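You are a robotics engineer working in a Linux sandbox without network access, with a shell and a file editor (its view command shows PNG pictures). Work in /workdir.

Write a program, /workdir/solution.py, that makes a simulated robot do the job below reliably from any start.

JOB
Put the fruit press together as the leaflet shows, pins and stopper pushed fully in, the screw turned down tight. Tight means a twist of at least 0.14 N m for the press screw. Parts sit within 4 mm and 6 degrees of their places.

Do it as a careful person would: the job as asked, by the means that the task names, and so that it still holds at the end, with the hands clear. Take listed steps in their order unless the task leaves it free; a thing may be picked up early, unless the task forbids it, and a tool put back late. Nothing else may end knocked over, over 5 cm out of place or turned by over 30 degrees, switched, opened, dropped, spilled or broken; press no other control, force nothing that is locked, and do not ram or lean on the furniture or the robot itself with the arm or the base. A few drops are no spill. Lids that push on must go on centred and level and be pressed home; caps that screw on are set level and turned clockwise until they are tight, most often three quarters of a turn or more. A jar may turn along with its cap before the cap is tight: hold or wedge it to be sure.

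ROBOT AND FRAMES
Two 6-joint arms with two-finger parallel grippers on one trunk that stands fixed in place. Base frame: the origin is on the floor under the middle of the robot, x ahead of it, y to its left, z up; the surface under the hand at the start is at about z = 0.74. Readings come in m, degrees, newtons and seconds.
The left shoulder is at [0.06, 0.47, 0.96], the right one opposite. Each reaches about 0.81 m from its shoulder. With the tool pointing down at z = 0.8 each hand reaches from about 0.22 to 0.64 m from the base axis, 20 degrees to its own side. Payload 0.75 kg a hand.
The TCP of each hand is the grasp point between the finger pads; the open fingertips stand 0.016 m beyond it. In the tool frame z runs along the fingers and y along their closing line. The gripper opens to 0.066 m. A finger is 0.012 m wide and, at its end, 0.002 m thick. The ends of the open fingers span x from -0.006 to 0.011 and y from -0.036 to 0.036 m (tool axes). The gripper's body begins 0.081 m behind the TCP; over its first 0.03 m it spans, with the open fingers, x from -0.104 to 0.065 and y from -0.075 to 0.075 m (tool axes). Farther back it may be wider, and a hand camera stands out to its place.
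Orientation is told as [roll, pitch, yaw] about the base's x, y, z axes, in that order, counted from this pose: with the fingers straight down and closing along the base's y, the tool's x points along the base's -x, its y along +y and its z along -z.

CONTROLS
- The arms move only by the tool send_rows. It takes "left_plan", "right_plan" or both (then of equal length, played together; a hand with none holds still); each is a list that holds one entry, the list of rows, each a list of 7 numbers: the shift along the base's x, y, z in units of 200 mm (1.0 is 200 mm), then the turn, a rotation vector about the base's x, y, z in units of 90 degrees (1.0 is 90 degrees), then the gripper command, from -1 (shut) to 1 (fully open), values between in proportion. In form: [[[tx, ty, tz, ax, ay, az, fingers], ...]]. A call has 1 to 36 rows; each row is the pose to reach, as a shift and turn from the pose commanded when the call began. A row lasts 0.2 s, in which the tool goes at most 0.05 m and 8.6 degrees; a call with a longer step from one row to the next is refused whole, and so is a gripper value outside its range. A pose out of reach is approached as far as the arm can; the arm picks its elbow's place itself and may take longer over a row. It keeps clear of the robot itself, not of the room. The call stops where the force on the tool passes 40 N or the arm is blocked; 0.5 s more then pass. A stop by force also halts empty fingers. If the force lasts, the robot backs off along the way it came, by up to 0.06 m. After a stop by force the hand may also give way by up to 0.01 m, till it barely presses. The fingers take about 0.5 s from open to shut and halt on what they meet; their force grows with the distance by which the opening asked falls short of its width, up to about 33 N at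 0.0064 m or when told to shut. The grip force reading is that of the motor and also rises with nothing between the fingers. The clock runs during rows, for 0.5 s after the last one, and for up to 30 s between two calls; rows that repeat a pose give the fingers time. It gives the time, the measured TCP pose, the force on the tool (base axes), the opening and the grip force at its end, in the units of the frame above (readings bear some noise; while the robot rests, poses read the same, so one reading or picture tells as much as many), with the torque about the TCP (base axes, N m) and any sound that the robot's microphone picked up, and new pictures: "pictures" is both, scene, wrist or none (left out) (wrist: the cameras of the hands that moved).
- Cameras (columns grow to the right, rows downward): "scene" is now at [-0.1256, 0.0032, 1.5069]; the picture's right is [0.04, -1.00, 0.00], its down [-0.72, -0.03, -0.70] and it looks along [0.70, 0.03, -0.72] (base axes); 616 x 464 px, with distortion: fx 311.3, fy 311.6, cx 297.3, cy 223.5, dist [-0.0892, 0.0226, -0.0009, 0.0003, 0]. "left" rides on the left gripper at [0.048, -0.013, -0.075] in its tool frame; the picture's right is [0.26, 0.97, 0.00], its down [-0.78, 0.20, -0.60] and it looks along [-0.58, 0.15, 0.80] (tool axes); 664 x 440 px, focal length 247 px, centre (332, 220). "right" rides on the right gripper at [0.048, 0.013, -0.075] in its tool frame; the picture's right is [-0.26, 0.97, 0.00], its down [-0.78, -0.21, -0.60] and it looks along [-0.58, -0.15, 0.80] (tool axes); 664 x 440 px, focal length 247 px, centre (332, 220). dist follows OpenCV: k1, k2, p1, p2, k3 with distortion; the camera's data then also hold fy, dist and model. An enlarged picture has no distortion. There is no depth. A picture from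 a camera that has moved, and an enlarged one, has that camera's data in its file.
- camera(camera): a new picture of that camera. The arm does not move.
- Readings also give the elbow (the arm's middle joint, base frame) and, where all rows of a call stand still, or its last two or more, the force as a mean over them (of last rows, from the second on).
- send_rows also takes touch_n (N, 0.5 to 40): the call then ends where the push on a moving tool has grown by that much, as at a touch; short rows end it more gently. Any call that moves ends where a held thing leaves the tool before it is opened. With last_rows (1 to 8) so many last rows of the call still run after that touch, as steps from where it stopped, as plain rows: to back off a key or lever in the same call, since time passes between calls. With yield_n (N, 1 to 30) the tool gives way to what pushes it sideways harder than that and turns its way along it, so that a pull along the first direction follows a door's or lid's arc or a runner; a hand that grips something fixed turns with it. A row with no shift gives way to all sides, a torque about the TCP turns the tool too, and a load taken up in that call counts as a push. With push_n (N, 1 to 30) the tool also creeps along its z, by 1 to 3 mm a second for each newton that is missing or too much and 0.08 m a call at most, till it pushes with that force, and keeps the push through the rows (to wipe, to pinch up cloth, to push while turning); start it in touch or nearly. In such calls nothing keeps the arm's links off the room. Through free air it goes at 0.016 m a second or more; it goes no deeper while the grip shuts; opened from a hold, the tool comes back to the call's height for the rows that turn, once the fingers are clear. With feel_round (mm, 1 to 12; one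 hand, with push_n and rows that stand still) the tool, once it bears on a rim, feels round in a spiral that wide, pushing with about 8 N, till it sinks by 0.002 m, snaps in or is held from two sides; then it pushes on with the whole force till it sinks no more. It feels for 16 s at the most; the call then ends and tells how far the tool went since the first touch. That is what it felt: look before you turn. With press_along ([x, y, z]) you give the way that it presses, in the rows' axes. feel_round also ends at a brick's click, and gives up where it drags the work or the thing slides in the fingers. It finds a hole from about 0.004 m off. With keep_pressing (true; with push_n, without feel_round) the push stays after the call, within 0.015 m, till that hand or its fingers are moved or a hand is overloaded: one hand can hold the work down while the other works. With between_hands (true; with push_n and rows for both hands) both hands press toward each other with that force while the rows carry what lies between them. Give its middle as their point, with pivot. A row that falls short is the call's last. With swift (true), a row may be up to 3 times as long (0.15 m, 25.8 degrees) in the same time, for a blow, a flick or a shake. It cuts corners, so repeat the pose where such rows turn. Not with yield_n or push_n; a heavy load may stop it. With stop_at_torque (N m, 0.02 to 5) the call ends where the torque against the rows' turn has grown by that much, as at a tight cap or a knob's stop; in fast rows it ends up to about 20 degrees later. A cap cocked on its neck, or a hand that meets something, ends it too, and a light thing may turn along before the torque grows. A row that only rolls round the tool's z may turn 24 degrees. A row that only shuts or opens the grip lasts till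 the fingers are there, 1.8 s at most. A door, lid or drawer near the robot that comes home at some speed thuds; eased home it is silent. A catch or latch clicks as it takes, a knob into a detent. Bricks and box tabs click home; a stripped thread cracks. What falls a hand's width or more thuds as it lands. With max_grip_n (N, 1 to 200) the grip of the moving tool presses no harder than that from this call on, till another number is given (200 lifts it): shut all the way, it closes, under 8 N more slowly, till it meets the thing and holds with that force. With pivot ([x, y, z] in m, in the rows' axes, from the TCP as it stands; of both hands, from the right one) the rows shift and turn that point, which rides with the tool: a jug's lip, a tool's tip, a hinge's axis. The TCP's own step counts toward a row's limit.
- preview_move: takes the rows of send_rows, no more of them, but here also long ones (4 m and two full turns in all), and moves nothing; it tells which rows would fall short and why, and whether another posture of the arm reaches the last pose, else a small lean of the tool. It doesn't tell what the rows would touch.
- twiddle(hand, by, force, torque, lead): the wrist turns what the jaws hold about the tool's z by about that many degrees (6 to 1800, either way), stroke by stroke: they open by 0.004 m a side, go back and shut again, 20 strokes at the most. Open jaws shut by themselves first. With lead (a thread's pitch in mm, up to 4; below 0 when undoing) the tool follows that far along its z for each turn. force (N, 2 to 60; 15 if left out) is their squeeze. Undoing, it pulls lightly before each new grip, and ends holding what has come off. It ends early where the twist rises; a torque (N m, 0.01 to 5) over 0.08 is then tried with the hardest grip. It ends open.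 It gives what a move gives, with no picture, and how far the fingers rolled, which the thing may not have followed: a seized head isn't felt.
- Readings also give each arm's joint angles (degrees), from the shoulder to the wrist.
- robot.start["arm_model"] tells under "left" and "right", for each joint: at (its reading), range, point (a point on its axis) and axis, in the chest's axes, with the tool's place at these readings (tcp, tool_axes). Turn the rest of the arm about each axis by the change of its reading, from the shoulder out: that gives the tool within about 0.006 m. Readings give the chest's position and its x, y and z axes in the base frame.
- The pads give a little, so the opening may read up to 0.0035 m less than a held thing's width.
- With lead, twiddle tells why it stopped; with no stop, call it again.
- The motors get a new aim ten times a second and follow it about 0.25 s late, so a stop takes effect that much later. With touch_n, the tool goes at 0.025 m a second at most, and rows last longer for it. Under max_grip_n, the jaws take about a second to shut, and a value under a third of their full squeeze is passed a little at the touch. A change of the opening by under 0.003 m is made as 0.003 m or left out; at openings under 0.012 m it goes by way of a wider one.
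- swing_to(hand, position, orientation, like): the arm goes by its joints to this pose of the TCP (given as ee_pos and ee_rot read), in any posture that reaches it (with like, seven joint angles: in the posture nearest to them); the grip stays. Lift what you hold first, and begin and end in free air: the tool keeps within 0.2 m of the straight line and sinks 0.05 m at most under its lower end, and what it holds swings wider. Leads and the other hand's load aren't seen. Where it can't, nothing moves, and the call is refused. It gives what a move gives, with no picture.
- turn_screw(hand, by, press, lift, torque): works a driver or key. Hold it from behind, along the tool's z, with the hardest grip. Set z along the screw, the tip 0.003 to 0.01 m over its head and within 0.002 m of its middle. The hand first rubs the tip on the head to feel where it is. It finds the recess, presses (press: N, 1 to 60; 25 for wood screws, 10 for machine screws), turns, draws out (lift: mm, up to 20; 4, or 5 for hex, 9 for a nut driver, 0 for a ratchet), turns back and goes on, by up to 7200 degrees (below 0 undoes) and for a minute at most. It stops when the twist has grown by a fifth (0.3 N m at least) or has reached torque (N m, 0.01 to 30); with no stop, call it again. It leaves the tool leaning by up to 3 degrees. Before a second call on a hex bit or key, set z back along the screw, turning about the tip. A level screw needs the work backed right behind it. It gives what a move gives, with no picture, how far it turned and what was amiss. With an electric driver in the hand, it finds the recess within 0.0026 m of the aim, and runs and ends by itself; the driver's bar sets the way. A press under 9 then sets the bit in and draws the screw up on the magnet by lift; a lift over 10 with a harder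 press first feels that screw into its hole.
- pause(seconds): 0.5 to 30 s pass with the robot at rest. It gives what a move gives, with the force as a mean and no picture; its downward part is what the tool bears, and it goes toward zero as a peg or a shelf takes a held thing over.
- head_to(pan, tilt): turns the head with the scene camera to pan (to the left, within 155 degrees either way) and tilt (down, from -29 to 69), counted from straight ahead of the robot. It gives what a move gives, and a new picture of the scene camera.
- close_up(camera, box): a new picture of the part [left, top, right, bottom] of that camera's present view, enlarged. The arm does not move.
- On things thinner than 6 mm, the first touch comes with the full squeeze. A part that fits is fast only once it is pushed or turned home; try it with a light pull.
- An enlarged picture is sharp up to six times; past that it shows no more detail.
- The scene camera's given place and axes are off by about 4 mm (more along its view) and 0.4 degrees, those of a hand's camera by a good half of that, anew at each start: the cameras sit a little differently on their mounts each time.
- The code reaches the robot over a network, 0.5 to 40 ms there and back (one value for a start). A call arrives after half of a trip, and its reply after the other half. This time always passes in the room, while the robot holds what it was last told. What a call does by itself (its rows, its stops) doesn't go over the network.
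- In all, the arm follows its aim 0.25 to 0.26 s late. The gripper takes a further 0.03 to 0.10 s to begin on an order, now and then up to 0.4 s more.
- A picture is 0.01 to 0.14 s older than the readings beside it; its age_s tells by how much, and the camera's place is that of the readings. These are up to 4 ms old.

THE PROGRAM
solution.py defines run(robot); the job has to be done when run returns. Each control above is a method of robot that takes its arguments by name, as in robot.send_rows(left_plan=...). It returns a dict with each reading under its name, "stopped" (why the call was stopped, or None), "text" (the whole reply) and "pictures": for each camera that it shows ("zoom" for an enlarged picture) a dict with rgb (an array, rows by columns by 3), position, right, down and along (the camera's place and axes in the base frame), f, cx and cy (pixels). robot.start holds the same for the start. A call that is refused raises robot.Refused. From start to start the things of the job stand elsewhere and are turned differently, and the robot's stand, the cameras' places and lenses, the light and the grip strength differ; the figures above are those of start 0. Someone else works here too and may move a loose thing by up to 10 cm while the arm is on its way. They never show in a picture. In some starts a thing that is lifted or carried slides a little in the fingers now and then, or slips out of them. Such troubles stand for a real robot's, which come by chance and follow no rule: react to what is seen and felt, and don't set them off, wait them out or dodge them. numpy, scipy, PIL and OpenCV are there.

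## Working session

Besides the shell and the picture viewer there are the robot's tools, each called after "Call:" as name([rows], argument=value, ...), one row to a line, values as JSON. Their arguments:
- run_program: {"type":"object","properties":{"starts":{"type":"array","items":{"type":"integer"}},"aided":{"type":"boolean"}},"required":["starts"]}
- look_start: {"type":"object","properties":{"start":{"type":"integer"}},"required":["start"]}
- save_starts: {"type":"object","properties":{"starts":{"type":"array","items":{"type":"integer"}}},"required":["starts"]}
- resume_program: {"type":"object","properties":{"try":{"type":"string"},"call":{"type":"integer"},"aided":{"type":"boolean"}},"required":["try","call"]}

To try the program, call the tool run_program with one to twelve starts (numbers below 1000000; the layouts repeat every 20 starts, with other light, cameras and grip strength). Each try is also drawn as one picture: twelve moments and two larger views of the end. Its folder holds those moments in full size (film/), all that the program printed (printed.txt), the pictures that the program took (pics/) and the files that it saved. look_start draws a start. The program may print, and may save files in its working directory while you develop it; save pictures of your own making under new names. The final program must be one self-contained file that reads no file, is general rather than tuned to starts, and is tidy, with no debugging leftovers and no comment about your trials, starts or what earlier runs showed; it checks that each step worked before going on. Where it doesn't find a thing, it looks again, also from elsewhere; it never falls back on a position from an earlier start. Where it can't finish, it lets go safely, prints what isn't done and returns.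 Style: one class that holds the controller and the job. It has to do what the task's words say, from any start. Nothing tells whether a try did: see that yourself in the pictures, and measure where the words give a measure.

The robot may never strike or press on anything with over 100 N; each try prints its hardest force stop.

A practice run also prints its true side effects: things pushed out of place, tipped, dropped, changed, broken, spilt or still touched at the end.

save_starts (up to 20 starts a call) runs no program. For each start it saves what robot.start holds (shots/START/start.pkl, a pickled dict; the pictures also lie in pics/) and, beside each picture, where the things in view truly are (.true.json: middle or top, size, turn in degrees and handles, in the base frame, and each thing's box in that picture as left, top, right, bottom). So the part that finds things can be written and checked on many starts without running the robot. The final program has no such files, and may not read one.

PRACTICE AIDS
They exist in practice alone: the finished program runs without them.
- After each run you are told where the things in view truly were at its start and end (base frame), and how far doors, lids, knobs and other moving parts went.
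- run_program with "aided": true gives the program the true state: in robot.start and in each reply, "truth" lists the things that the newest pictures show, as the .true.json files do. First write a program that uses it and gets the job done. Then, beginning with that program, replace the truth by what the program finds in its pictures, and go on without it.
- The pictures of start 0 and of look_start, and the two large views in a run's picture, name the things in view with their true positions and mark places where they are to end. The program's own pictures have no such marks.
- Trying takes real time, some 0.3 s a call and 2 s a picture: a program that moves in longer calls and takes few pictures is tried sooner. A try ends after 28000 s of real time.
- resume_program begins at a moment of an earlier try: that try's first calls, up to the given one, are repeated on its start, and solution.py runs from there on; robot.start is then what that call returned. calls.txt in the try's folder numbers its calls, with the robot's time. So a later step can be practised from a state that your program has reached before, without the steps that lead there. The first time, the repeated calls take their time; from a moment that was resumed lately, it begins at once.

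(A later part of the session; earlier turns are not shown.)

```bash
cd /workdir; ls runs | tail -8; for d in runs/054_*; do echo "== $d"; grep -E "Mishap|INJECT|STOP|Not done|Error|TimeUp|drag |poked|recognise|stood up|>> " $d/out.txt | cut -c1-150; done
```

```text
052_start94
053_start81
053_start83
053_start86
053_start87
054_start101
054_start103
054_start106
== runs/054_start101
44 >> stave 3 left 1.117 [ -2.5   0.  108. ] [ 0.   -0.87 -0.5 ] 0.0
75 >> stave 4 left 2.319 [ -2.5   0.  108. ] [ 0.   -0.5  -0.87] 0.0
109 >> stave 1 left 6.199 [ -2.5   0.  108. ] [ 0.    0.77 -0.64] 0.0
138 >> stave 5 left 2.552 [ -2.5   0.  108. ] [ 0.   -0.64 -0.77] 0.0
149 INJECT stave 5 row 8 [0.68 0.46 0.97]
Mishap: the stave 5 has slipped out of the fingers.
168 recognise stave 5 0.943 0.91/51 0.91/57 0.91/40 [0.68 0.48 0.75] [0.65 0.76 0.  ]
168 >> stave 6 left 2.434 [ -2.5   0.  108. ] [ 0.   -0.64 -0.77] 0.0
180 INJECT stave 6 row 8 [0.73 0.27 0.98]
Mishap: the stave 6 has slipped out of the fingers.
199 recognise stave 6 0.924 0.89/58 0.91/90 0.83/20 [0.75 0.29 0.75] [-0.21  0.98  0.01]
199 >> stave 2 left 0.836 [ -2.5   0.  108. ] [ 0.   -0.64 -0.77] 0.0
227 >> stave 7 left 2.931 [-14.26  -0.   113.15] [ 0.77  0.   -0.64] 1.3
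239 INJECT stave 7 row 6 [0.68 0.17 0.82]
Mishap: the stave 7 has slipped out of the fingers.
258 recognise stave 7 0.835 0.79/49 0.83/89 0.39/1 [0.69 0.19 0.75] [ 0.7   0.71 -0.01]
258 >> stave 0 left 6.789 [-17.2   -0.   114.81] [ 0.77  0.   -0.64] 1.8
316 >> stave 5 left 12.707 [-13.16  -0.    80.65] [ 0.77  0.   -0.64] 2.3
348 stood up stave 5 [0. 0. 1.]
348 >> stave 5 left 14.027 [-17.2   -0.   114.81] [ 0.77  0.   -0.64] 1.8
379 drag stave 6 0.706 0.599 [728.93 400.   748.67] [  0. 208.   0.] [733.6  500.83 746.62] [-0.07  1.    0.01]
389 poked [ -0.6 206.   -7.3  -0.2   0.6  -0.2]
415 recognise stave 6 0.924 0.90/100 0.92/90 0.81/18 [0.75 0.31 0.75] [-0.18  0.98  0.01]
415 drag stave 6 0.709 0.601 [729.6  413.25 748.63] [  0. 208.   0.] [734.06 514.08 746.94] [-0.07  1.    0.01]
424 poked [ -2.3 205.5  -7.5  -0.3   0.6   0. ]
444 recognise stave 6 0.954 0.94/100 0.92/89 0.90/26 [0.74 0.32 0.75] [-0.16  0.99  0.  ]
444 drag stave 6 0.708 0.594 [732.78 374.22 753.36] [  0. 248.   0.] [728.63 564.99 747.22] [0.11 0.99 0.  ]
453 poked [ -3.4 246.4  -9.4  -0.3   0.8   0.1]
473 recognise stave 6 0.953 0.92/100 0.94/89 0.92/47 [0.75 0.36 0.75] [-0.15  0.99  0.  ]
473 drag stave 6 0.723 0.56 [738.27 413.21 753.21] [-68.   117.78   0.  ] [697.59 480.58 746.88] [-0.48  0.88  0.  ]
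481 poked [-70.2 116.7  -6.6   0.    0.7  -0.2]
501 recognise stave 6 0.953 0.93/100 0.92/89 0.95/54 [0.74 0.37 0.75] [-0.15  0.99  0.  ]
501 drag stave 6 0.699 0.56 [725.35 453.37 753.03] [-68.   117.78   0.  ] [692.99 490.91 746.49] [-0.39  0.92  0.  ]
511 poked [-71.1 117.1  -6.9  -0.4   0.6   0. ]
531 recognise stave 6 0.962 0.94/100 0.93/89 0.95/59 [0.74 0.37 0.75] [-0.16  0.99  0.  ]
531 drag stave 6 0.693 0.56 [717.31 477.27 748.19] [-68.   117.78   0.  ] [694.69 497.86 746.7 ] [-0.4   0.92  0.  ]
540 poked [-70.5 116.7  -6.7  -0.2   0.4  -0.1]
560 recognise stave 6 0.962 0.95/100 0.92/89 0.95/58 [0.74 0.37 0.75] [-0.16  0.99  0.  ]
560 drag stave 6 0.694 0.544 [714.47 479.88 747.77] [-90.07  52.     0.  ] [711.65 469.38 746.69] [-0.79  0.62  0.  ]
567 poked [-91.1  51.6  -6.1  -0.1   0.3   0.1]
587 recognise stave 6 0.969 0.95/95 0.95/89 0.94/56 [0.74 0.38 0.75] [-0.18  0.98  0.  ]
587 drag stave 6 0.688 0.554 [713.28 481.82 748.09] [-90.07  52.     0.  ] [712.38 474.2  746.67] [-0.82  0.58  0.  ]
595 poked [-92.7  51.3  -6.5  -0.    0.8   0.3]
615 recognise stave 6 0.962 0.94/95 0.93/89 0.95/56 [0.74 0.38 0.75] [-0.2   0.98  0.  ]
615 drag stave 6 0.687 0.56 [726.32 434.91 752.94] [-68.   117.78   0.  ] [686.73 502.83 746.78] [-0.53  0.85  0.  ]
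625 poked [-70.9 117.7  -7.3  -0.    1.2   0.2]
646 recognise stave 6 0.962 0.96/87 0.93/89 0.92/50 [0.73 0.39 0.75] [-0.2   0.98  0.  ]
646 drag stave 6 0.703 0.544 [701.84 493.75 748.  ] [-90.07  52.     0.  ] [698.49 482.5  746.9 ] [-0.78  0.62  0.  ]
653 poked [-92.   51.   -6.2  -0.2   0.4   0. ]
673 recognise stave 6 0.967 0.97/86 0.93/89 0.93/54 [0.73 0.39 0.75] [-0.24  0.97  0.  ]
673 drag stave 6 0.699 0.554 [699.81 496.69 747.98] [-90.07  52.     0.  ] [697.73 487.35 746.87] [-0.81  0.59  0.  ]
682 poked [-91.9  51.5  -5.2   0.1   0.3  -0.1]
702 recognise stave 6 0.95 0.94/82 0.92/89 0.91/43 [0.73 0.4  0.75] [-0.26  0.97  0.  ]
702 drag stave 6 0.696 0.559 [701.75 480.76 753.1 ] [-52.    90.07   0.  ] [692.77 494.28 746.86] [-0.48  0.88  0.  ]
709 poked [-53.3  89.   -6.6  -0.2   0.5  -0.1]
729 recognise stave 6 0.931 0.93/80 0.88/90 0.91/48 [0.72 0.4  0.75] [-0.26  0.96  0.  ]
729 drag stave 6 0.687 0.559 [710.07 457.86 753.2 ] [  0. 104.   0.] [735.86 510.61 746.91] [-0.48  0.88  0.  ]
737 poked [ -3.4 103.9  -9.6   0.1   1.   -0.2]
757 recognise stave 6 0.943 0.92/83 0.91/90 0.92/59 [0.72 0.41 0.75] [-0.27  0.96  0.  ]
757 drag stave 6 0.687 0.544 [692.58 511.11 748.16] [-90.07  52.     0.  ] [686.6  496.51 746.91] [-0.77  0.64  0.  ]
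764 poked [-93.7  52.2  -6.9  -0.2   0.8   0.2]
784 recognise stave 6 0.919 0.93/80 0.82/90 0.95/59 [0.72 0.41 0.75] [-0.28  0.96  0.  ]
784 drag stave 6 0.684 0.544 [689.27 513.82 748.2 ] [-90.07  52.     0.  ] [683.04 498.92 746.95] [-0.77  0.64  0.  ]
792 poked [-92.   51.6  -5.9   0.1   0.8  -0.2]
813 recognise stave 6 0.894 0.87/78 0.82/90 0.95/57 [0.72 0.41 0.75] [-0.31  0.95  0.  ]
813 drag stave 6 0.681 0.547 [686.38 514.98 748.16] [-168.    0.    0.] [625.06 503.82 746.89] [-0.99  0.13  0.  ]
822 poked [-168.    -0.4   -3.     0.1    0.1   -0. ]
842 recognise stave 6 0.894 0.84/82 0.86/90 0.93/64 [0.73 0.42 0.75] [-0.4   0.92  0.  ]
Mishap: no grasp serves for the stave 6.
846 drag stave 6 0.672 0.554 [681.38 516.87 748.12] [-90.07  52.     0.  ] [675.21 502.04 746.83] [-0.77  0.64  0.  ]
854 poked [-92.3  51.7  -6.5  -0.3   0.4  -0.3]
874 recognise stave 6 0.906 0.94/84 0.84/90 0.87/65 [0.73 0.42 0.75] [-0.45  0.89  0.  ]
874 drag stave 6 0.666 0.555 [678.14 518.64 748.12] [-136.    0.    0.] [648.28 503.14 746.92] [-0.99  0.17  0.  ]
882 poked [-137.5    0.1   -5.4    0.     0.7    0.3]
902 recognise stave 6 0.909 0.91/81 0.87/91 0.88/71 [0.73 0.43 0.75] [-0.53  0.85  0.  ]
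902 drag stave 6 0.65 0.557 [723.06 448.5  753.08] [ 0. 48.  0.] [738.01 483.49 746.94] [-0.82  0.57  0.  ]
910 poked [-0.2 50.3 -0.4  0.1 -0.1  0.1]
930 recognise stave 6 0.927 0.95/88 0.86/91 0.92/81 [0.73 0.44 0.75] [-0.53  0.85  0.  ]
930 drag stave 6 0.616 0.542 [673.21 532.74 748.23] [-48.   0.   0.] [714.95 473.99 746.88] [-0.82  0.57  0.  ]
939 poked [-48.9   0.9  -5.2   0.2   0.2   0.1]
959 recognise stave 6 0.923 0.96/90 0.86/91 0.89/80 [0.73 0.45 0.75] [-0.57  0.82  0.  ]
959 drag stave 6 0.607 0.542 [667.76 532.8  748.21] [-48.   0.   0.] [711.1  476.56 746.91] [-0.84  0.54  0.  ]
967 poked [-50.9   0.8  -5.5   0.1   0.5  -0. ]
987 recognise stave 6 0.916 0.92/87 0.85/91 0.91/77 [0.73 0.45 0.75] [-0.59  0.81  0.  ]
987 drag stave 6 0.602 0.543 [676.52 517.61 753.19] [-62.35  36.     0.  ] [680.14 495.68 746.9 ] [-0.74  0.67  0.  ]
995 poked [-63.8  35.   -5.3   0.    0.5  -0.1]
1016 recognise stave 6 0.938 0.97/85 0.86/91 0.93/76 [0.73 0.45 0.75] [-0.6  0.8  0. ]
1016 drag stave 6 0.594 0.543 [659.1  535.36 748.15] [-62.35  36.     0.  ] [679.16 502.71 746.87] [-0.75  0.66  0.  ]
1023 poked [-64.2  36.   -5.   -0.3   0.2  -0.1]
1043 recognise stave 6 0.936 0.96/86 0.87/91 0.92/75 [0.72 0.45 0.75] [-0.61  0.79  0.  ]
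1043 drag stave 6 0.59 0.542 [713.93 470.06 753.05] [ 0. 48.  0.] [730.7  507.5  746.87] [-0.9   0.44  0.  ]
1053 poked [-1.6 47.  -3.3  0.   0.5 -0.2]
1074 recognise stave 6 0.922 0.96/89 0.86/91 0.89/77 [0.72 0.46 0.75] [-0.61  0.79  0.  ]
1074 drag stave 6 0.591 0.542 [667.57 529.45 752.99] [-48.   0.   0.] [696.5  487.12 746.8 ] [-0.87  0.5   0.  ]
1081 poked [-50.8  -0.7  -6.9  -0.1   0.7  -0.2]
1101 recognise stave 6 0.91 0.91/87 0.85/91 0.91/75 [0.72 0.46 0.75] [-0.64  0.77  0.  ]
1101 drag stave 6 0.583 0.541 [649.51 543.5  748.12] [-20.78 -12.     0.  ] [718.56 472.9  746.9 ] [-0.82  0.57  0.  ]
1108 poked [-22.2 -14.   -5.9  -0.2   0.4  -0.3]
1125 recognise stave 6 0.916 0.90/88 0.86/91 0.94/76 [0.72 0.46 0.75] [-0.67  0.74  0.  ]
1125 drag stave 6 0.575 0.541 [646.89 541.25 748.15] [-24.   0.   0.] [710.42 479.25 746.81] [-0.8  0.6  0. ]
1133 poked [-24.8  -1.2  -4.9  -0.1   0.3  -0.1]
1150 recognise stave 6 0.912 0.89/88 0.86/91 0.92/74 [0.72 0.47 0.75] [-0.7   0.72  0.  ]
1182 >> stave 6 left 0.116 [ -2.5   0.  108. ] [ 0.    0.5  -0.87] 0.0
1213 stood up stave 6 [ 0. -0.  1.]
1213 >> stave 6 left 0.398 [ -2.5   0.  108. ] [ 0.    0.77 -0.64] 0.0
1244 drag stave 7 0.7 0.679 [726.42 232.28 756.89] [-12.   -20.78   0.  ] [675.31 169.54 748.45] [ 0.71  0.71 -0.01]
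1251 poked [-11.6 -18.8   0.4  -0.1  -0.1   0.1]
1268 recognise stave 7 0.525 0.70/25 0.59/87 0.33/3 [0.76 0.25 0.75] [-0.7  -0.72 -0.01]
1268 drag stave 7 0.705 0.628 [696.2  187.97 748.4 ] [-48.   0.   0.] [731.49 215.79 746.69] [-0.96 -0.28 -0.01]
1275 poked [-50.    1.   -6.8   0.    0.7   0. ]
1292 recognise stave 7 0.303 0.69/36 0.63/61 0.00/0 [0.72 0.22 0.75] [-0.71 -0.7   0.02]
1303 recognise stave 7 0.902 0.87/36 0.88/90 0.57/3 [0.68 0.18 0.75] [ 0.71  0.71 -0.01]
1303 drag stave 7 0.702 0.67 [690.25 192.82 754.53] [-24.   0.   0.] [651.13 180.04 746.82] [ 0.83  0.56 -0.01]
1310 poked [-22.7   1.5  -0.9  -0.   -0.    0. ]
1330 recognise stave 7 0.923 0.90/26 0.90/92 0.57/3 [0.68 0.18 0.75] [ 0.71  0.7  -0.01]
1330 drag stave 7 0.71 0.673 [690.6  188.08 754.22] [-24.   0.   0.] [648.5  180.03 746.74] [ 0.87  0.5  -0.01]
1337 poked [-22.7  -0.8   0.3  -0.3  -0.1  -0.3]
1357 recognise stave 7 0.929 0.90/27 0.91/92 0.57/3 [0.68 0.18 0.75] [ 0.71  0.7  -0.  ]
1357 drag stave 7 0.71 0.683 [690.76 188.15 754.19] [-24.   0.   0.] [648.67 180.07 746.7 ] [ 0.87  0.5  -0.  ]
1364 poked [-23.8   1.9  -0.2  -0.   -0.1  -0.1]
  File "/workdir/press.py", line 1452, in recognise
    if time.process_time()-s.t0>LIMIT: raise TimeUp()
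harness.TimeUp
== runs/054_start103
44 >> stave 2 left 1.0 [ -2.5   0.  108. ] [ 0.   -0.87 -0.5 ] 0.0
77 >> stave 5 left 1.279 [ -2.5   0.  108. ] [ 0.   -0.64 -0.77] 0.0
87 INJECT stave 5 row 6 [0.67 0.41 0.91]
Mishap: the stave 5 has slipped out of the fingers.
109 recognise stave 5 0.916 0.88/38 0.90/82 0.84/35 [0.69 0.41 0.75] [ 0.52 -0.86  0.01]
109 >> stave 6 left 1.263 [ -2.5   0.  108. ] [ 0.   -0.64 -0.77] 0.0
119 INJECT stave 6 row 5 [0.73 0.33 0.95]
Mishap: the stave 6 has slipped out of the fingers.
141 recognise stave 6 0.551 0.51/36 0.62/77 0.40/46 [0.73 0.46 0.75] [ 0.25 -0.97  0.07]
141 >> stave 1 left 0.075 [ -2.5   0.  108. ] [ 0.   -0.64 -0.77] 0.0
172 >> stave 0 left 1.812 [ -2.5   0.  108. ] [ 0.    0.77 -0.64] 0.0
201 >> stave 3 left 0.677 [ -2.5   0.  108. ] [ 0.   -0.64 -0.77] 0.3
234 >> stave 7 left 2.382 [ -9.12   0.   119.28] [ 0.77  0.   -0.64] 1.0
265 >> stave 4 left 14.169 [-15.97  -0.   117.28] [ 0.64  0.   -0.77] 1.8
276 INJECT stave 4 row 8 [0.68 0.39 1.  ]
Mishap: the stave 4 has slipped out of the fingers.
298 recognise stave 5 0.694 0.72/71 0.65/66 0.67/32 [0.63 0.32 0.76] [ 0.72  0.69 -0.04]
313 recognise stave 6 0.542 0.46/78 0.62/79 0.50/51 [0.74 0.35 0.77] [-0.19  0.98 -0.01]
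Mishap: the stave 4 is not found.
384 recognise stave 4 0.109 0.27/74 0.07/89 0.25/35 [0.73 0.3  0.75] [-0.46  0.81  0.37]
415 recognise stave 4 0.191 0.15/81 0.39/83 0.27/23 [0.72 0.3  0.74] [-0.21  0.89  0.4 ]
Mishap: the stave 4 is not found.
475 recognise stave 4 0.235 0.26/76 0.20/84 0.19/23 [0.69 0.41 0.79] [ 0.24 -0.88 -0.41]
Mishap: the stave 4 is not found.
Not done: stave 4, stave 5, stave 6, wide hoop, narrow hoop, plunger, cap, yoke, pin 0, pin 1, screw, stopper, tightening the screw
== runs/054_start106
44 >> stave 3 left 1.104 [ -2.5   0.  108. ] [ 0.   -0.87 -0.5 ] 0.0
73 >> stave 4 left 2.181 [ -2.5   0.  108. ] [ 0.   -0.5  -0.87] 0.0
106 >> stave 1 left 4.863 [ -2.5   0.  108. ] [ 0.    0.77 -0.64] 0.0
140 >> stave 5 left 2.327 [ -2.5   0.  108. ] [ 0.   -0.64 -0.77] 0.0
153 INJECT stave 5 row 2 [0.68 0.41 0.82]
Mishap: the stave 5 has slipped out of the fingers.
172 recognise stave 5 0.841 0.75/89 0.94/66 0.79/71 [0.67 0.4  0.76] [-0.99 -0.11  0.  ]
172 >> stave 6 left 2.199 [ -2.5   0.  108. ] [ 0.   -0.64 -0.77] 0.0
185 INJECT stave 6 row 4 [0.76 0.39 0.89]
Mishap: the stave 6 has slipped out of the fingers.
201 recognise stave 6 0.316 0.79/68 0.11/77 0.26/58 [0.76 0.4  0.74] [-0.27 -0.25  0.93]
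213 recognise stave 6 0.222 0.48/90 0.04/89 0.25/41 [0.84 0.42 0.74] [-0.95 -0.31  0.07]
222 recognise stave 6 0.205 0.48/85 0.03/90 0.25/37 [0.83 0.42 0.74] [-0.94 -0.32  0.08]
231 recognise stave 6 0.151 0.74/100 0.05/94 0.13/48 [0.76 0.4  0.75] [ 0.96  0.28 -0.03]
244 recognise stave 6 0.913 0.87/80 0.91/93 0.89/62 [0.74 0.39 0.74] [0.51 0.01 0.86]
244 >> stave 6 left 1.354 [ -4.   0. 104.] [ 0.98  0.   -0.17] 0.2
280 stood up stave 6 [0. 0. 1.]
280 >> stave 6 left 0.795 [ -2.5   0.  108. ] [ 0.   -0.77 -0.64] 0.0
309 >> stave 7 left 2.808 [-17.2   -0.   114.81] [ 0.77  0.   -0.64] 1.8
321 INJECT stave 7 row 2 [0.67 0.22 0.78]
Mishap: the stave 7 has slipped out of the fingers.
340 recognise stave 7 0.185 0.57/48 0.04/78 0.14/4 [0.66 0.24 0.78] [-0.03 -1.   -0.02]
347 recognise stave 7 0.143 0.51/55 0.05/80 0.17/3 [0.68 0.27 0.76] [ 0.03 -1.   -0.07]
354 recognise stave 7 0.372 0.25/60 0.42/91 0.45/3 [0.68 0.24 0.77] [-0.37 -0.91  0.2 ]
365 recognise stave 7 0.858 0.81/73 0.87/93 0.60/5 [0.68 0.24 0.76] [-0.38 -0.86  0.34]
365 >> stave 2 left 2.977 [-17.2   -0.   114.81] [ 0.77  0.   -0.64] 1.8
404 >> stave 0 left 21.716 [-10.78   0.   122.47] [ 0.77  0.   -0.64] 1.5
436 >> stave 5 left 8.344 [10.24 -0.   76.35] [-0.94  0.   -0.34] 2.3
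465 stood up stave 5 [-0. -0.  1.]
465 >> stave 5 left 0.25 [ -2.5   0.  108. ] [ 0.    0.77 -0.64] 0.0
498 drag stave 7 0.677 0.544 [666.39 202.71 783.91] [-90.07  52.     0.  ] [558.86 290.11 761.11] [ 0.42 -0.84  0.34]
507 poked [-91.6  52.3  -2.6   0.2   0.2   0.1]
527 recognise stave 7 0.222 0.51/51 0.09/82 0.00/2 [0.68 0.25 0.76] [-0.14 -0.99  0.03]
534 recognise stave 7 0.234 0.52/50 0.06/82 0.00/1 [0.67 0.24 0.77] [-0.19 -0.98  0.08]
541 recognise stave 7 0.256 0.48/55 0.08/72 0.00/2 [0.68 0.26 0.77] [-0.1  -0.99 -0.  ]
552 recognise stave 7 0.809 0.81/66 0.82/94 0.14/5 [0.68 0.24 0.76] [-0.42 -0.85  0.32]
552 drag stave 7 0.671 0.544 [675.8  227.66 775.  ] [-90.07  52.     0.  ] [577.02 293.03 761.06] [ 0.52 -0.79  0.32]
560 poked [-91.5  52.5  -4.2   0.2   0.2  -0.2]
580 recognise stave 7 0.342 0.57/58 0.16/78 0.00/0 [0.66 0.26 0.78] [-0.19 -0.98  0.07]
587 recognise stave 7 0.331 0.53/66 0.14/80 0.25/1 [0.65 0.26 0.79] [-0.08 -1.   -0.04]
594 recognise stave 7 0.285 0.47/65 0.13/86 0.00/0 [0.65 0.26 0.8 ] [-0.05 -1.   -0.07]
605 recognise stave 7 0.84 0.84/65 0.81/94 0.25/1 [0.68 0.24 0.76] [-0.43 -0.84  0.32]
605 drag stave 7 0.666 0.544 [672.26 230.35 775.1 ] [-90.07  52.     0.  ] [573.55 295.79 761.19] [ 0.51 -0.8   0.32]
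613 poked [-91.5  53.7  -2.5   0.2   0.2   0.1]
633 recognise stave 7 0.808 0.89/62 0.73/95 0.00/0 [0.68 0.24 0.76] [-0.46 -0.83  0.32]
633 drag stave 7 0.658 0.544 [659.26 210.28 783.8 ] [-90.07  52.     0.  ] [553.79 298.88 761.53] [ 0.37 -0.87  0.32]
640 poked [-92.   52.3  -4.1   0.4   0.2  -0.1]
660 recognise stave 7 0.27 0.58/48 0.07/81 0.00/0 [0.68 0.26 0.76] [-0.31 -0.95  0.09]
667 recognise stave 7 0.272 0.55/46 0.07/70 0.00/0 [0.68 0.26 0.77] [-0.16 -0.98 -0.07]
674 recognise stave 7 0.333 0.58/60 0.15/90 0.20/2 [0.66 0.26 0.78] [-0.32 -0.94  0.1 ]
685 recognise stave 7 0.764 0.83/64 0.69/93 0.00/0 [0.68 0.25 0.76] [-0.5  -0.8   0.32]
685 drag stave 7 0.65 0.545 [670.51 231.74 775.66] [-68.   117.78   0.  ] [597.52 364.75 761.43] [ 0.3  -0.9   0.32]
694 poked [-70.1 117.7  -4.    0.1   0.5  -0.2]
714 recognise stave 7 0.314 0.69/60 0.06/92 0.00/2 [0.68 0.26 0.76] [-0.39 -0.91  0.15]
721 recognise stave 7 0.607 0.42/56 0.71/92 0.00/0 [0.62 0.16 0.79] [ 0.52  0.82 -0.23]
721 drag stave 7 0.641 0.544 [651.03 204.11 788.49] [-52.    90.07   0.  ] [560.01 251.2  793.46] [ 0.66  0.72 -0.23]
728 poked [-52.6  90.5  -5.1   0.1   0.3   0.2]
748 recognise stave 7 0.812 0.88/62 0.75/94 0.00/0 [0.68 0.25 0.76] [-0.53 -0.79  0.31]
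748 drag stave 7 0.644 0.544 [669.69 236.39 776.3 ] [-90.07  52.     0.  ] [571.92 302.57 762.33] [ 0.46 -0.83  0.31]
755 poked [-91.1  52.1  -4.3   0.1   0.5  -0.2]
775 recognise stave 7 0.638 0.48/61 0.72/91 0.00/0 [0.68 0.25 0.76] [-0.54 -0.8   0.27]
775 drag stave 7 0.636 0.545 [654.67 216.86 784.7 ] [-52.    90.07   0.  ] [598.33 345.75 764.46] [ 0.11 -0.96  0.27]
785 poked [-53.   90.8  -5.3   0.3   0.3   0. ]
806 recognise stave 7 0.873 0.92/76 0.80/93 0.25/1 [0.68 0.25 0.76] [-0.63 -0.73  0.27]
806 >> stave 7 left 3.392 [ 9.99 -0.   78.54] [-0.87  0.   -0.5 ] 2.3
839 stood up stave 7 [-0. -0.  1.]
839 >> stave 7 left 0.41 [ -2.5   0.  108. ] [ 0.    0.5  -0.87] 0.3
```

```bash
cd /workdir; wc -l src/*.py; cat src/d_motion.py
```

```text
   586 src/a_geometry.py
   258 src/b_vision.py
   151 src/c_search.py
   319 src/d_motion.py
   184 src/e_survey.py
   463 src/f_handling.py
   399 src/g_job.py
  2360 total
    # ------------------------------------------------------------ where the hands truly are

    def error_terms(self, hand, joints):
        """The twists that make up the way from the tool's reading to its true pose; the last six are local."""
        arm = links(hand, joints)
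        per_joint = jacobian(arm)
        return np.c_[2 * per_joint, 0.6 * per_joint * joint_play(arm)[0], spread(1.2, 0.8, arm.tool[:3, :3]),
                     spread(1.5, 0.4), spread(1.0, 0.2)]

    def note(self, reply):
        """Bring the model of the robot up to these readings."""
        for hand, arm in self.arms.items():
            axes = Rotation.from_euler('xyz', reply[f'{hand}_ee_rot'], degrees=True).as_matrix() @ FINGERS_DOWN
            read = pose_of(reply[f'{hand}_ee_pos'], axes)
            joints = np.delete(reply[f'{hand}_joint angles'], 2) * JOINT_SIGNS[hand]
            per_joint = jacobian(links(hand, joints)) * np.repeat([1 / MM, 300], 3)[:, None]
            miss = twist_between(links(hand, joints).tool, read) * np.repeat([1 / MM, 300], 3)
            joints = joints + np.linalg.solve(per_joint.T @ per_joint + 4 * np.eye(6), per_joint.T @ miss)
            if arm.joints is not None:
                fade = np.r_[np.ones(24), np.full(6, np.exp(-abs(joints - arm.joints).max() / 20))]
                arm.error, arm.doubt = fade * arm.error, np.outer(fade, fade) * arm.doubt + np.diag(1 - fade ** 2)
            arm.read, arm.joints, arm.width = read, joints, reply[f'{hand}_gripper_width']
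            arm.force = np.array(reply[f'{hand}_ft_force'])
            self.put(hand, twisted(read, self.error_terms(hand, joints) @ arm.error))
            frames = links(hand, joints)
            self.pose[f'{hand} upper arm'], self.pose[f'{hand} forearm'] = frames.upper, frames.fore
            for finger in (1, -1):
                self.pose[f'{hand} finger {finger}'] = self.pose[hand] @ at(y=finger * arm.width / 2 / MM)
        return reply

    def hand_spread(self, hand):
        """The twists by which the hand's true pose is uncertain."""
        arm = self.arms[hand]
        terms, floor = self.error_terms(hand, arm.joints), spread(1.2, 0.3)
        return np.linalg.cholesky(1.5 * terms @ arm.doubt @ terms.T + floor @ floor.T)

    def learn(self, hand, result):
        """Take the pose that a fit has found for the hand into the model of its error."""
        arm = self.arms[hand]
        terms = self.error_terms(hand, arm.joints)
        arm.doubt[24:, 24:] += 0.5 * np.eye(6)
        gain = arm.doubt @ terms.T @ np.linalg.inv(terms @ arm.doubt @ terms.T + result.doubt[hand])
        arm.error = arm.error + gain @ (twist_between(arm.read, self.pose[hand]) - terms @ arm.error)
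        arm.doubt = arm.doubt - gain @ terms @ arm.doubt
        left = twist_between(arm.read, self.pose[hand]) - terms @ arm.error
        arm.error[24:] += np.linalg.solve(terms[:, 24:], left)

    def locate_hand(self, hand, views, free=()):
        """Fit a hand, and the free bodies, to these views, and learn from it if it matches them."""
        result = self.fit(views, {hand: self.hand_spread(hand), **dict(free)})
        if result.overall > 0.45:
            self.learn(hand, result)
        return result

    def joints_for(self, hand, pose):
        """The joint readings at which the tool truly has this pose; None if it is out of reach."""
        joints = solve_arm(hand, pose)
        if joints is None:
            joints = solve_arm(hand, shifted(pose, 0.015 * unit(SHOULDER[hand] - pose[:3, 3]) + 0.015 * UP))
        for _ in range(2):
            if joints is not None:
                joints = solve_arm(hand, twisted(pose, -self.error_terms(hand, joints) @ self.arms[hand].error))
        return joints

    # ------------------------------------------------------------ keeping clear

    def obstacles(self, hand, ignore=()):
        own = self.family(hand) + [f'{hand} upper arm', f'{hand} forearm', *ignore]
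        return self.solids([name for name in self.shape if name not in own])

    def hull(self, hand, width, loaded=False):
        """Points on the hand at this opening, and on its load, in the tool frame."""
        points = [self.shape[hand].skin]
        points += [self.shape[f'{hand} finger {finger}'].skin + (0, finger * width / 2, 0) for finger in (1, -1)]
        if loaded and self.arms[hand].holds:
            points += [carry(inverse(self.pose[hand]) @ self.pose[name], self.shape[name].skin)
                       for name in self.family(self.arms[hand].holds)]
        return np.concatenate(points)

    def room(self, points, obstacles, enough=0.03):
        """The least distance of these points from the obstacles and the table."""
        frames, sizes = obstacles
        extent = np.einsum('mij,mj->mi', abs(frames[:, :3, :3]), sizes[:, :3]) + enough
        low, high = frames[:, :3, 3] - extent, frames[:, :3, 3] + extent
        near = ((low < points.max(axis=0)) & (high > points.min(axis=0))).all(axis=1)
        least = min(enough, points[:, 2].min() - TABLE)
        close = ((points[:, None] > low[near]) & (points[:, None] < high[near])).all(axis=2)
        if close.any():
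            near[near] = close.any(axis=0)
            least = min(least, distances(points[close.any(axis=1)], frames[near], sizes[near]).min())
        return least

    def arm_room(self, hand, joints, hull, obstacles):
        arm = links(hand, joints)
        tool = twisted(arm.tool, self.error_terms(hand, joints) @ self.arms[hand].error)
        forearm = np.linspace(arm.pivots[2], arm.pivots[3], 12)
        return min(self.room(carry(tool, hull), obstacles), self.room(forearm, obstacles, 0.07) - 0.04)

    def route(self, hand, goal):
        """Joint angles along a free way from where the arm is to the goal, with as wide a berth as can be had."""
        arm, obstacles = self.arms[hand], self.obstacles(hand)
        hull = self.hull(hand, arm.width, loaded=True)
        ends = [(links(hand, joints).tool, self.arm_room(hand, joints, hull, obstacles))
                for joints in (arm.joints, goal)]
        known = {}

        def length(start, end):
            return abs((end - start) * (2, 2, 1.5, 1, 1, 0.6)).max()

        def berth(start, end):
            """The least room along a stretch; near the ends of the way, less than elsewhere will do."""
            key = start.tobytes() + end.tobytes()
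            if key not in known:
                known[key] = 0.03
                for joints in np.linspace(start, end, int(length(start, end) / 2.5) + 2):
                    tool, room = links(hand, joints).tool, self.arm_room(hand, joints, hull, obstacles)
                    due = min(least - 0.002 + 0.15 * gap(pose, tool)[0] * MM for pose, least in ends)
                    if room < due:
                        known[key] = min(known[key], room * max(1, 0.012 / max(due, 0.002)))
                    if known[key] < 0.005:
                        break
            return known[key]

        def above(joints):
            tool, stops = links(hand, joints).tool, [joints]
            for height in (0.04, 0.09, 0.15, 0.25):
                inward = unit(SHOULDER[hand] - tool[:3, 3])
                higher = [solve_arm(hand, shifted(tool, height * UP + back * inward)) for back in (0, 0.03, 0.07)]
                stops += [stop for stop in higher
                          if stop is not None and stop[2] > 29 and stop[4] > 12 and length(joints, stop) < 90][:1]
                stops.append(joints + (0, -90 * height, 0, 0, 0, 0))
            return stops

        def anywhere(joints):
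            stop = joints + self.random.normal(0, 1, 6) * (12, 12, 14, 10, 15, 10) + (0, -14, 4, 0, 0, 0)
            return np.clip(stop, (-90, -60, 29, -165, 15, -165), (90, 62, 140, 165, 118, 165))

        ways = [[arm.joints, first, last, goal] for first in above(arm.joints) for last in above(goal)]
        ways.sort(key=lambda way: sum(map(length, way, way[1:])))
        ways += [[arm.joints, anywhere(arm.joints), anywhere(goal), goal] for _ in range(150)]
        for wanted, count in ((0.022, 81), (0.012, None), (0.005, None)):
            for way in ways[:count]:
                if all(berth(way[k], way[k + 1]) >= wanted for k in (0, 2, 1)):
                    return [stop for before, stop in zip(way, way[1:]) if stop is not before]
        raise RuntimeError(f'the {hand} arm has no free way')

    # ------------------------------------------------------------ moving

    def holding_joints(self, hand):
        """The aim of the motors at which the arm stays where it is."""
        joints = self.arms[hand].joints
        return np.clip(joints - self.play(hand, joints)[0], *JOINT_RANGE)

    def ran(self, hand, reply, aim):
        """Take in the reply to a move toward this aim. Tells whether it ran to its end."""
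        arm = self.arms[hand]
        self.note(reply)
        arm.aim, arm.post = aim, None
        if not reply['stopped'] and 'short by' not in reply['text']:
            return True
        arm.aim, arm.adrift = links(hand, self.holding_joints(hand)).tool, True
        if arm.holds and 'left the tool' in (reply['stopped'] or ''):
            name, arm.holds = arm.holds, None
            self.parent[name] = None
            self.put(name, self.grounded(name, self.pose[name]))
            self.lost.add(name)
            self.strayed.add(name)
            raise RuntimeError(f'the {name} has slipped out of the fingers')
        return False

    def swing(self, hand, joints):
        """Give the motors these joint angles outright. Only after this is their aim known exactly."""
        pose = links(hand, joints).tool
        angles = Rotation.from_matrix(pose[:3, :3] @ FINGERS_DOWN).as_euler('xyz', degrees=True)
        reply = self.robot.swing_to(hand=hand, position=pose[:3, 3].tolist(), orientation=angles.tolist(),
                                    like=np.insert(joints * JOINT_SIGNS[hand], 2, 0).tolist())
        self.arms[hand].adrift = not self.ran(hand, reply, pose)

    def send(self, hand, aims):
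        """Give the motors these joint angles, one a row. Tells whether all rows ran."""
        arm, poses = self.arms[hand], []
        for joints in aims:
            pose = links(hand, np.clip(joints, *JOINT_RANGE)).tool
            start = poses[-1] if poses else arm.aim
            count = int(max(np.divide(gap(start, pose), (140, 24)))) + 1
            poses += [twisted(start, twist_between(start, pose) * (k + 1) / count) for k in range(count)]
        while poses:
            count = next((k for k, pose in enumerate(poses[:36]) if gap(arm.aim, pose)[1] > 160), 36)
            batch, poses = poses[:count], poses[count:]
            twists = [twist_between(arm.aim, pose) / np.repeat([0.2, np.pi / 2], 3) for pose in batch]
            rows = [[*twist.tolist(), 2 * arm.grip / OPEN - 1] for twist in twists]
            if not self.ran(hand, self.robot.send_rows(**{f'{hand}_plan': [rows]}, swift=True), batch[-1]):
                return False
        return True

    def play(self, hand, joints):
        """How far each joint comes to rest beyond its aim, and how far friction holds it back."""
        arm = self.arms[hand]
        sag, friction = joint_play(links(hand, joints), WEIGHTS.get(kind_of(arm.holds or ''), 0.0))
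        return sag + arm.trim, friction

    def follow(self, hand, path, push=None):
        """Lead the joints along a path, leaning the aims against sag and friction, and then let them rest.

        A push, in newtons, builds up at the tool in the first steps. Without one the way is taken to be free.
        Tells whether the arm got through.
        """
        arm = self.arms[hand]
        aims, force = [], STILL if push is None else push
        for k, (before, joints) in enumerate(zip([arm.joints] + path, path)):
            frames = links(hand, joints)
            sag, friction = self.play(hand, joints)
            give = joint_give(frames, force * min(1, (k + 1) / min(3, len(path))), frames.tool[:3, 3])
            way = np.clip((joints - before + 0.05 * give) / 0.02, -1, 1)
            aims.append(joints - sag + give + friction * way)
        whole = self.send(hand, aims + aims[-1:] * 2 + [joints - sag])
        if whole and push is None and len(path) > 2:
            miss = max(np.divide(gap(frames.tool, arm.read), (10, 3)))
            if miss > 1:
                arm.adrift, whole = True, miss < 2
            elif not arm.adrift:
                arm.trim = arm.trim + 0.1 * np.clip(arm.joints - joints, -0.6, 0.6)
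        return whole

    def path_to(self, hand, pose, pace):
        """Joint angles, a row apart, along a free way to a pose."""
        path, start, goal = [], self.arms[hand].joints, self.joints_for(hand, pose)
        if goal is None:
            raise RuntimeError(f'the {hand} hand cannot reach its goal')
        for joints in self.route(hand, goal):
            count = int(abs((joints - start) / (3.2, 3, 3.5, 7, 6.5, 10)).max() / pace) + 3
            share = (1 - np.cos(np.linspace(0, np.pi, count + 1)[1:])) / 4 + np.linspace(0, 0.5, count + 1)[1:]
            path += list(start + share[:, None] * (joints - start))
            start = joints
        return path

    def travel(self, hand, pose):
        """Go to a pose by a free way. The joints' friction alone can stop a quick move; it then goes on slowly."""
        for pace in (1, 0.5, 0.3):
            if self.arms[hand].adrift:
                with suppress(self.robot.Refused):
                    self.swing(hand, self.holding_joints(hand))
            if self.follow(hand, self.path_to(hand, pose, pace)):
                return
        raise RuntimeError(f'the {hand} arm was stopped on its way')

    def trace(self, hand, poses, push=None):
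        """Lead the tool through poses that lie close together, as near to each as the arm gets."""
        path = [self.arms[hand].joints]
        for pose in poses:
            inward = unit(SHOULDER[hand] - pose[:3, 3])
            options = (self.joints_for(hand, shifted(pose, back * inward)) for back in np.arange(0, 0.03, 0.001))
            path.append(next((joints for joints in options if joints is not None and joints[2] > min(21, path[-1][2])
                              and abs(joints - path[-1]).max() < 30), path[-1]))
        if not self.follow(hand, path[1:], push) and push is None:
            raise RuntimeError(f'the {hand} arm was stopped on its way')

    def glide(self, hand, pose, pace=0.008, push=None):
        """Move the tool in a straight line, by steps of at most the pace."""
        start = self.pose[hand]
        count = int(max(np.divide(gap(start, pose), (pace / MM, 3)))) + 1
        self.trace(hand, [twisted(start, twist_between(start, pose) * (k + 1) / count) for k in range(count)], push)

    def settle(self, hand, name, goal, axis, slack, tries=8):
        """Bring the hand, or what it holds, to a goal: within the slack across the axis, and loosely along it.

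        Every joint that moves stops a little off its mark, so as few are moved as will do.
        """
        arm = self.arms[hand]
        weights = np.diag(np.repeat([1 / slack, 1 / np.radians(1.0)], 3))
        weights[:3, :3] += np.outer(axis, axis) * (1 / 0.002 - 1 / slack)
        for _ in range(tries):
            miss = weights @ twist_between(self.pose[name], goal)
            if np.linalg.norm(miss) < 1:
                return True
            if max(np.divide(gap(self.pose[name], goal), (10, 5))) > 1:
                break
            frames = links(hand, arm.joints)
            effect = weights @ jacobian(frames, self.pose[name][:3, 3])
            scatter = 0.04 + 0.6 * MM * np.linalg.norm(np.linalg.pinv(jacobian(frames), 0.02)[:, :3], axis=1)
            options = []
            for chosen in list(product((0, 1), repeat=6))[1:]:
                part = effect * chosen
                step = np.linalg.solve(part.T @ part + 0.03 * np.eye(6), part.T @ miss)
                left = ((miss - part @ step) ** 2).sum() + 0.3 * ((part * scatter) ** 2).sum()
                options.append((left + 0.03 * step @ step, step))
            self.follow(hand, [arm.joints + min(options, key=lambda option: option[0])[1]])
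        return False

    def set_fingers(self, hand, width):
        arm = self.arms[hand]
        arm.grip = float(np.clip(width, 0, OPEN))
        self.ran(hand, self.robot.send_rows(**{f'{hand}_plan': [[[0] * 6 + [2 * arm.grip / OPEN - 1]] * 3]}), arm.aim)

    def park_pose(self, hand):
        """Where a hand is out of the way and has the table in view."""
        return pose_of([0.24, 0.56 * SIDE[hand], 1.12], tool_axes(-60 * SIDE[hand], 3))

    def is_parked(self, hand):
        return max(np.divide(gap(self.pose[hand], self.park_pose(hand)), (40, 15))) < 1

    def park(self, hand):
        """Take a hand out of the way. Shut fingers would block its camera's view."""
        arm = self.arms[hand]
        if not self.is_parked(hand):
            self.travel(hand, self.park_pose(hand))
        if not arm.holds and arm.grip < OPEN:
            self.set_fingers(hand, OPEN)

    def clear_view(self):
        for hand in SIDE:
            self.park(hand)

    def wake(self, hand):
        """Raise the arm and take it out of the scene camera's way."""
        rise = max(0.0, 1.13 - self.arms[hand].read[2, 3]) / 0.2
        self.note(self.robot.send_rows(**{f'{hand}_plan': [[[0, 0, rise * k / 6, 0, 0, 0, 1] for k in range(1, 7)]]}))
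        self.swing(hand, solve_arm(hand, self.park_pose(hand)))
```

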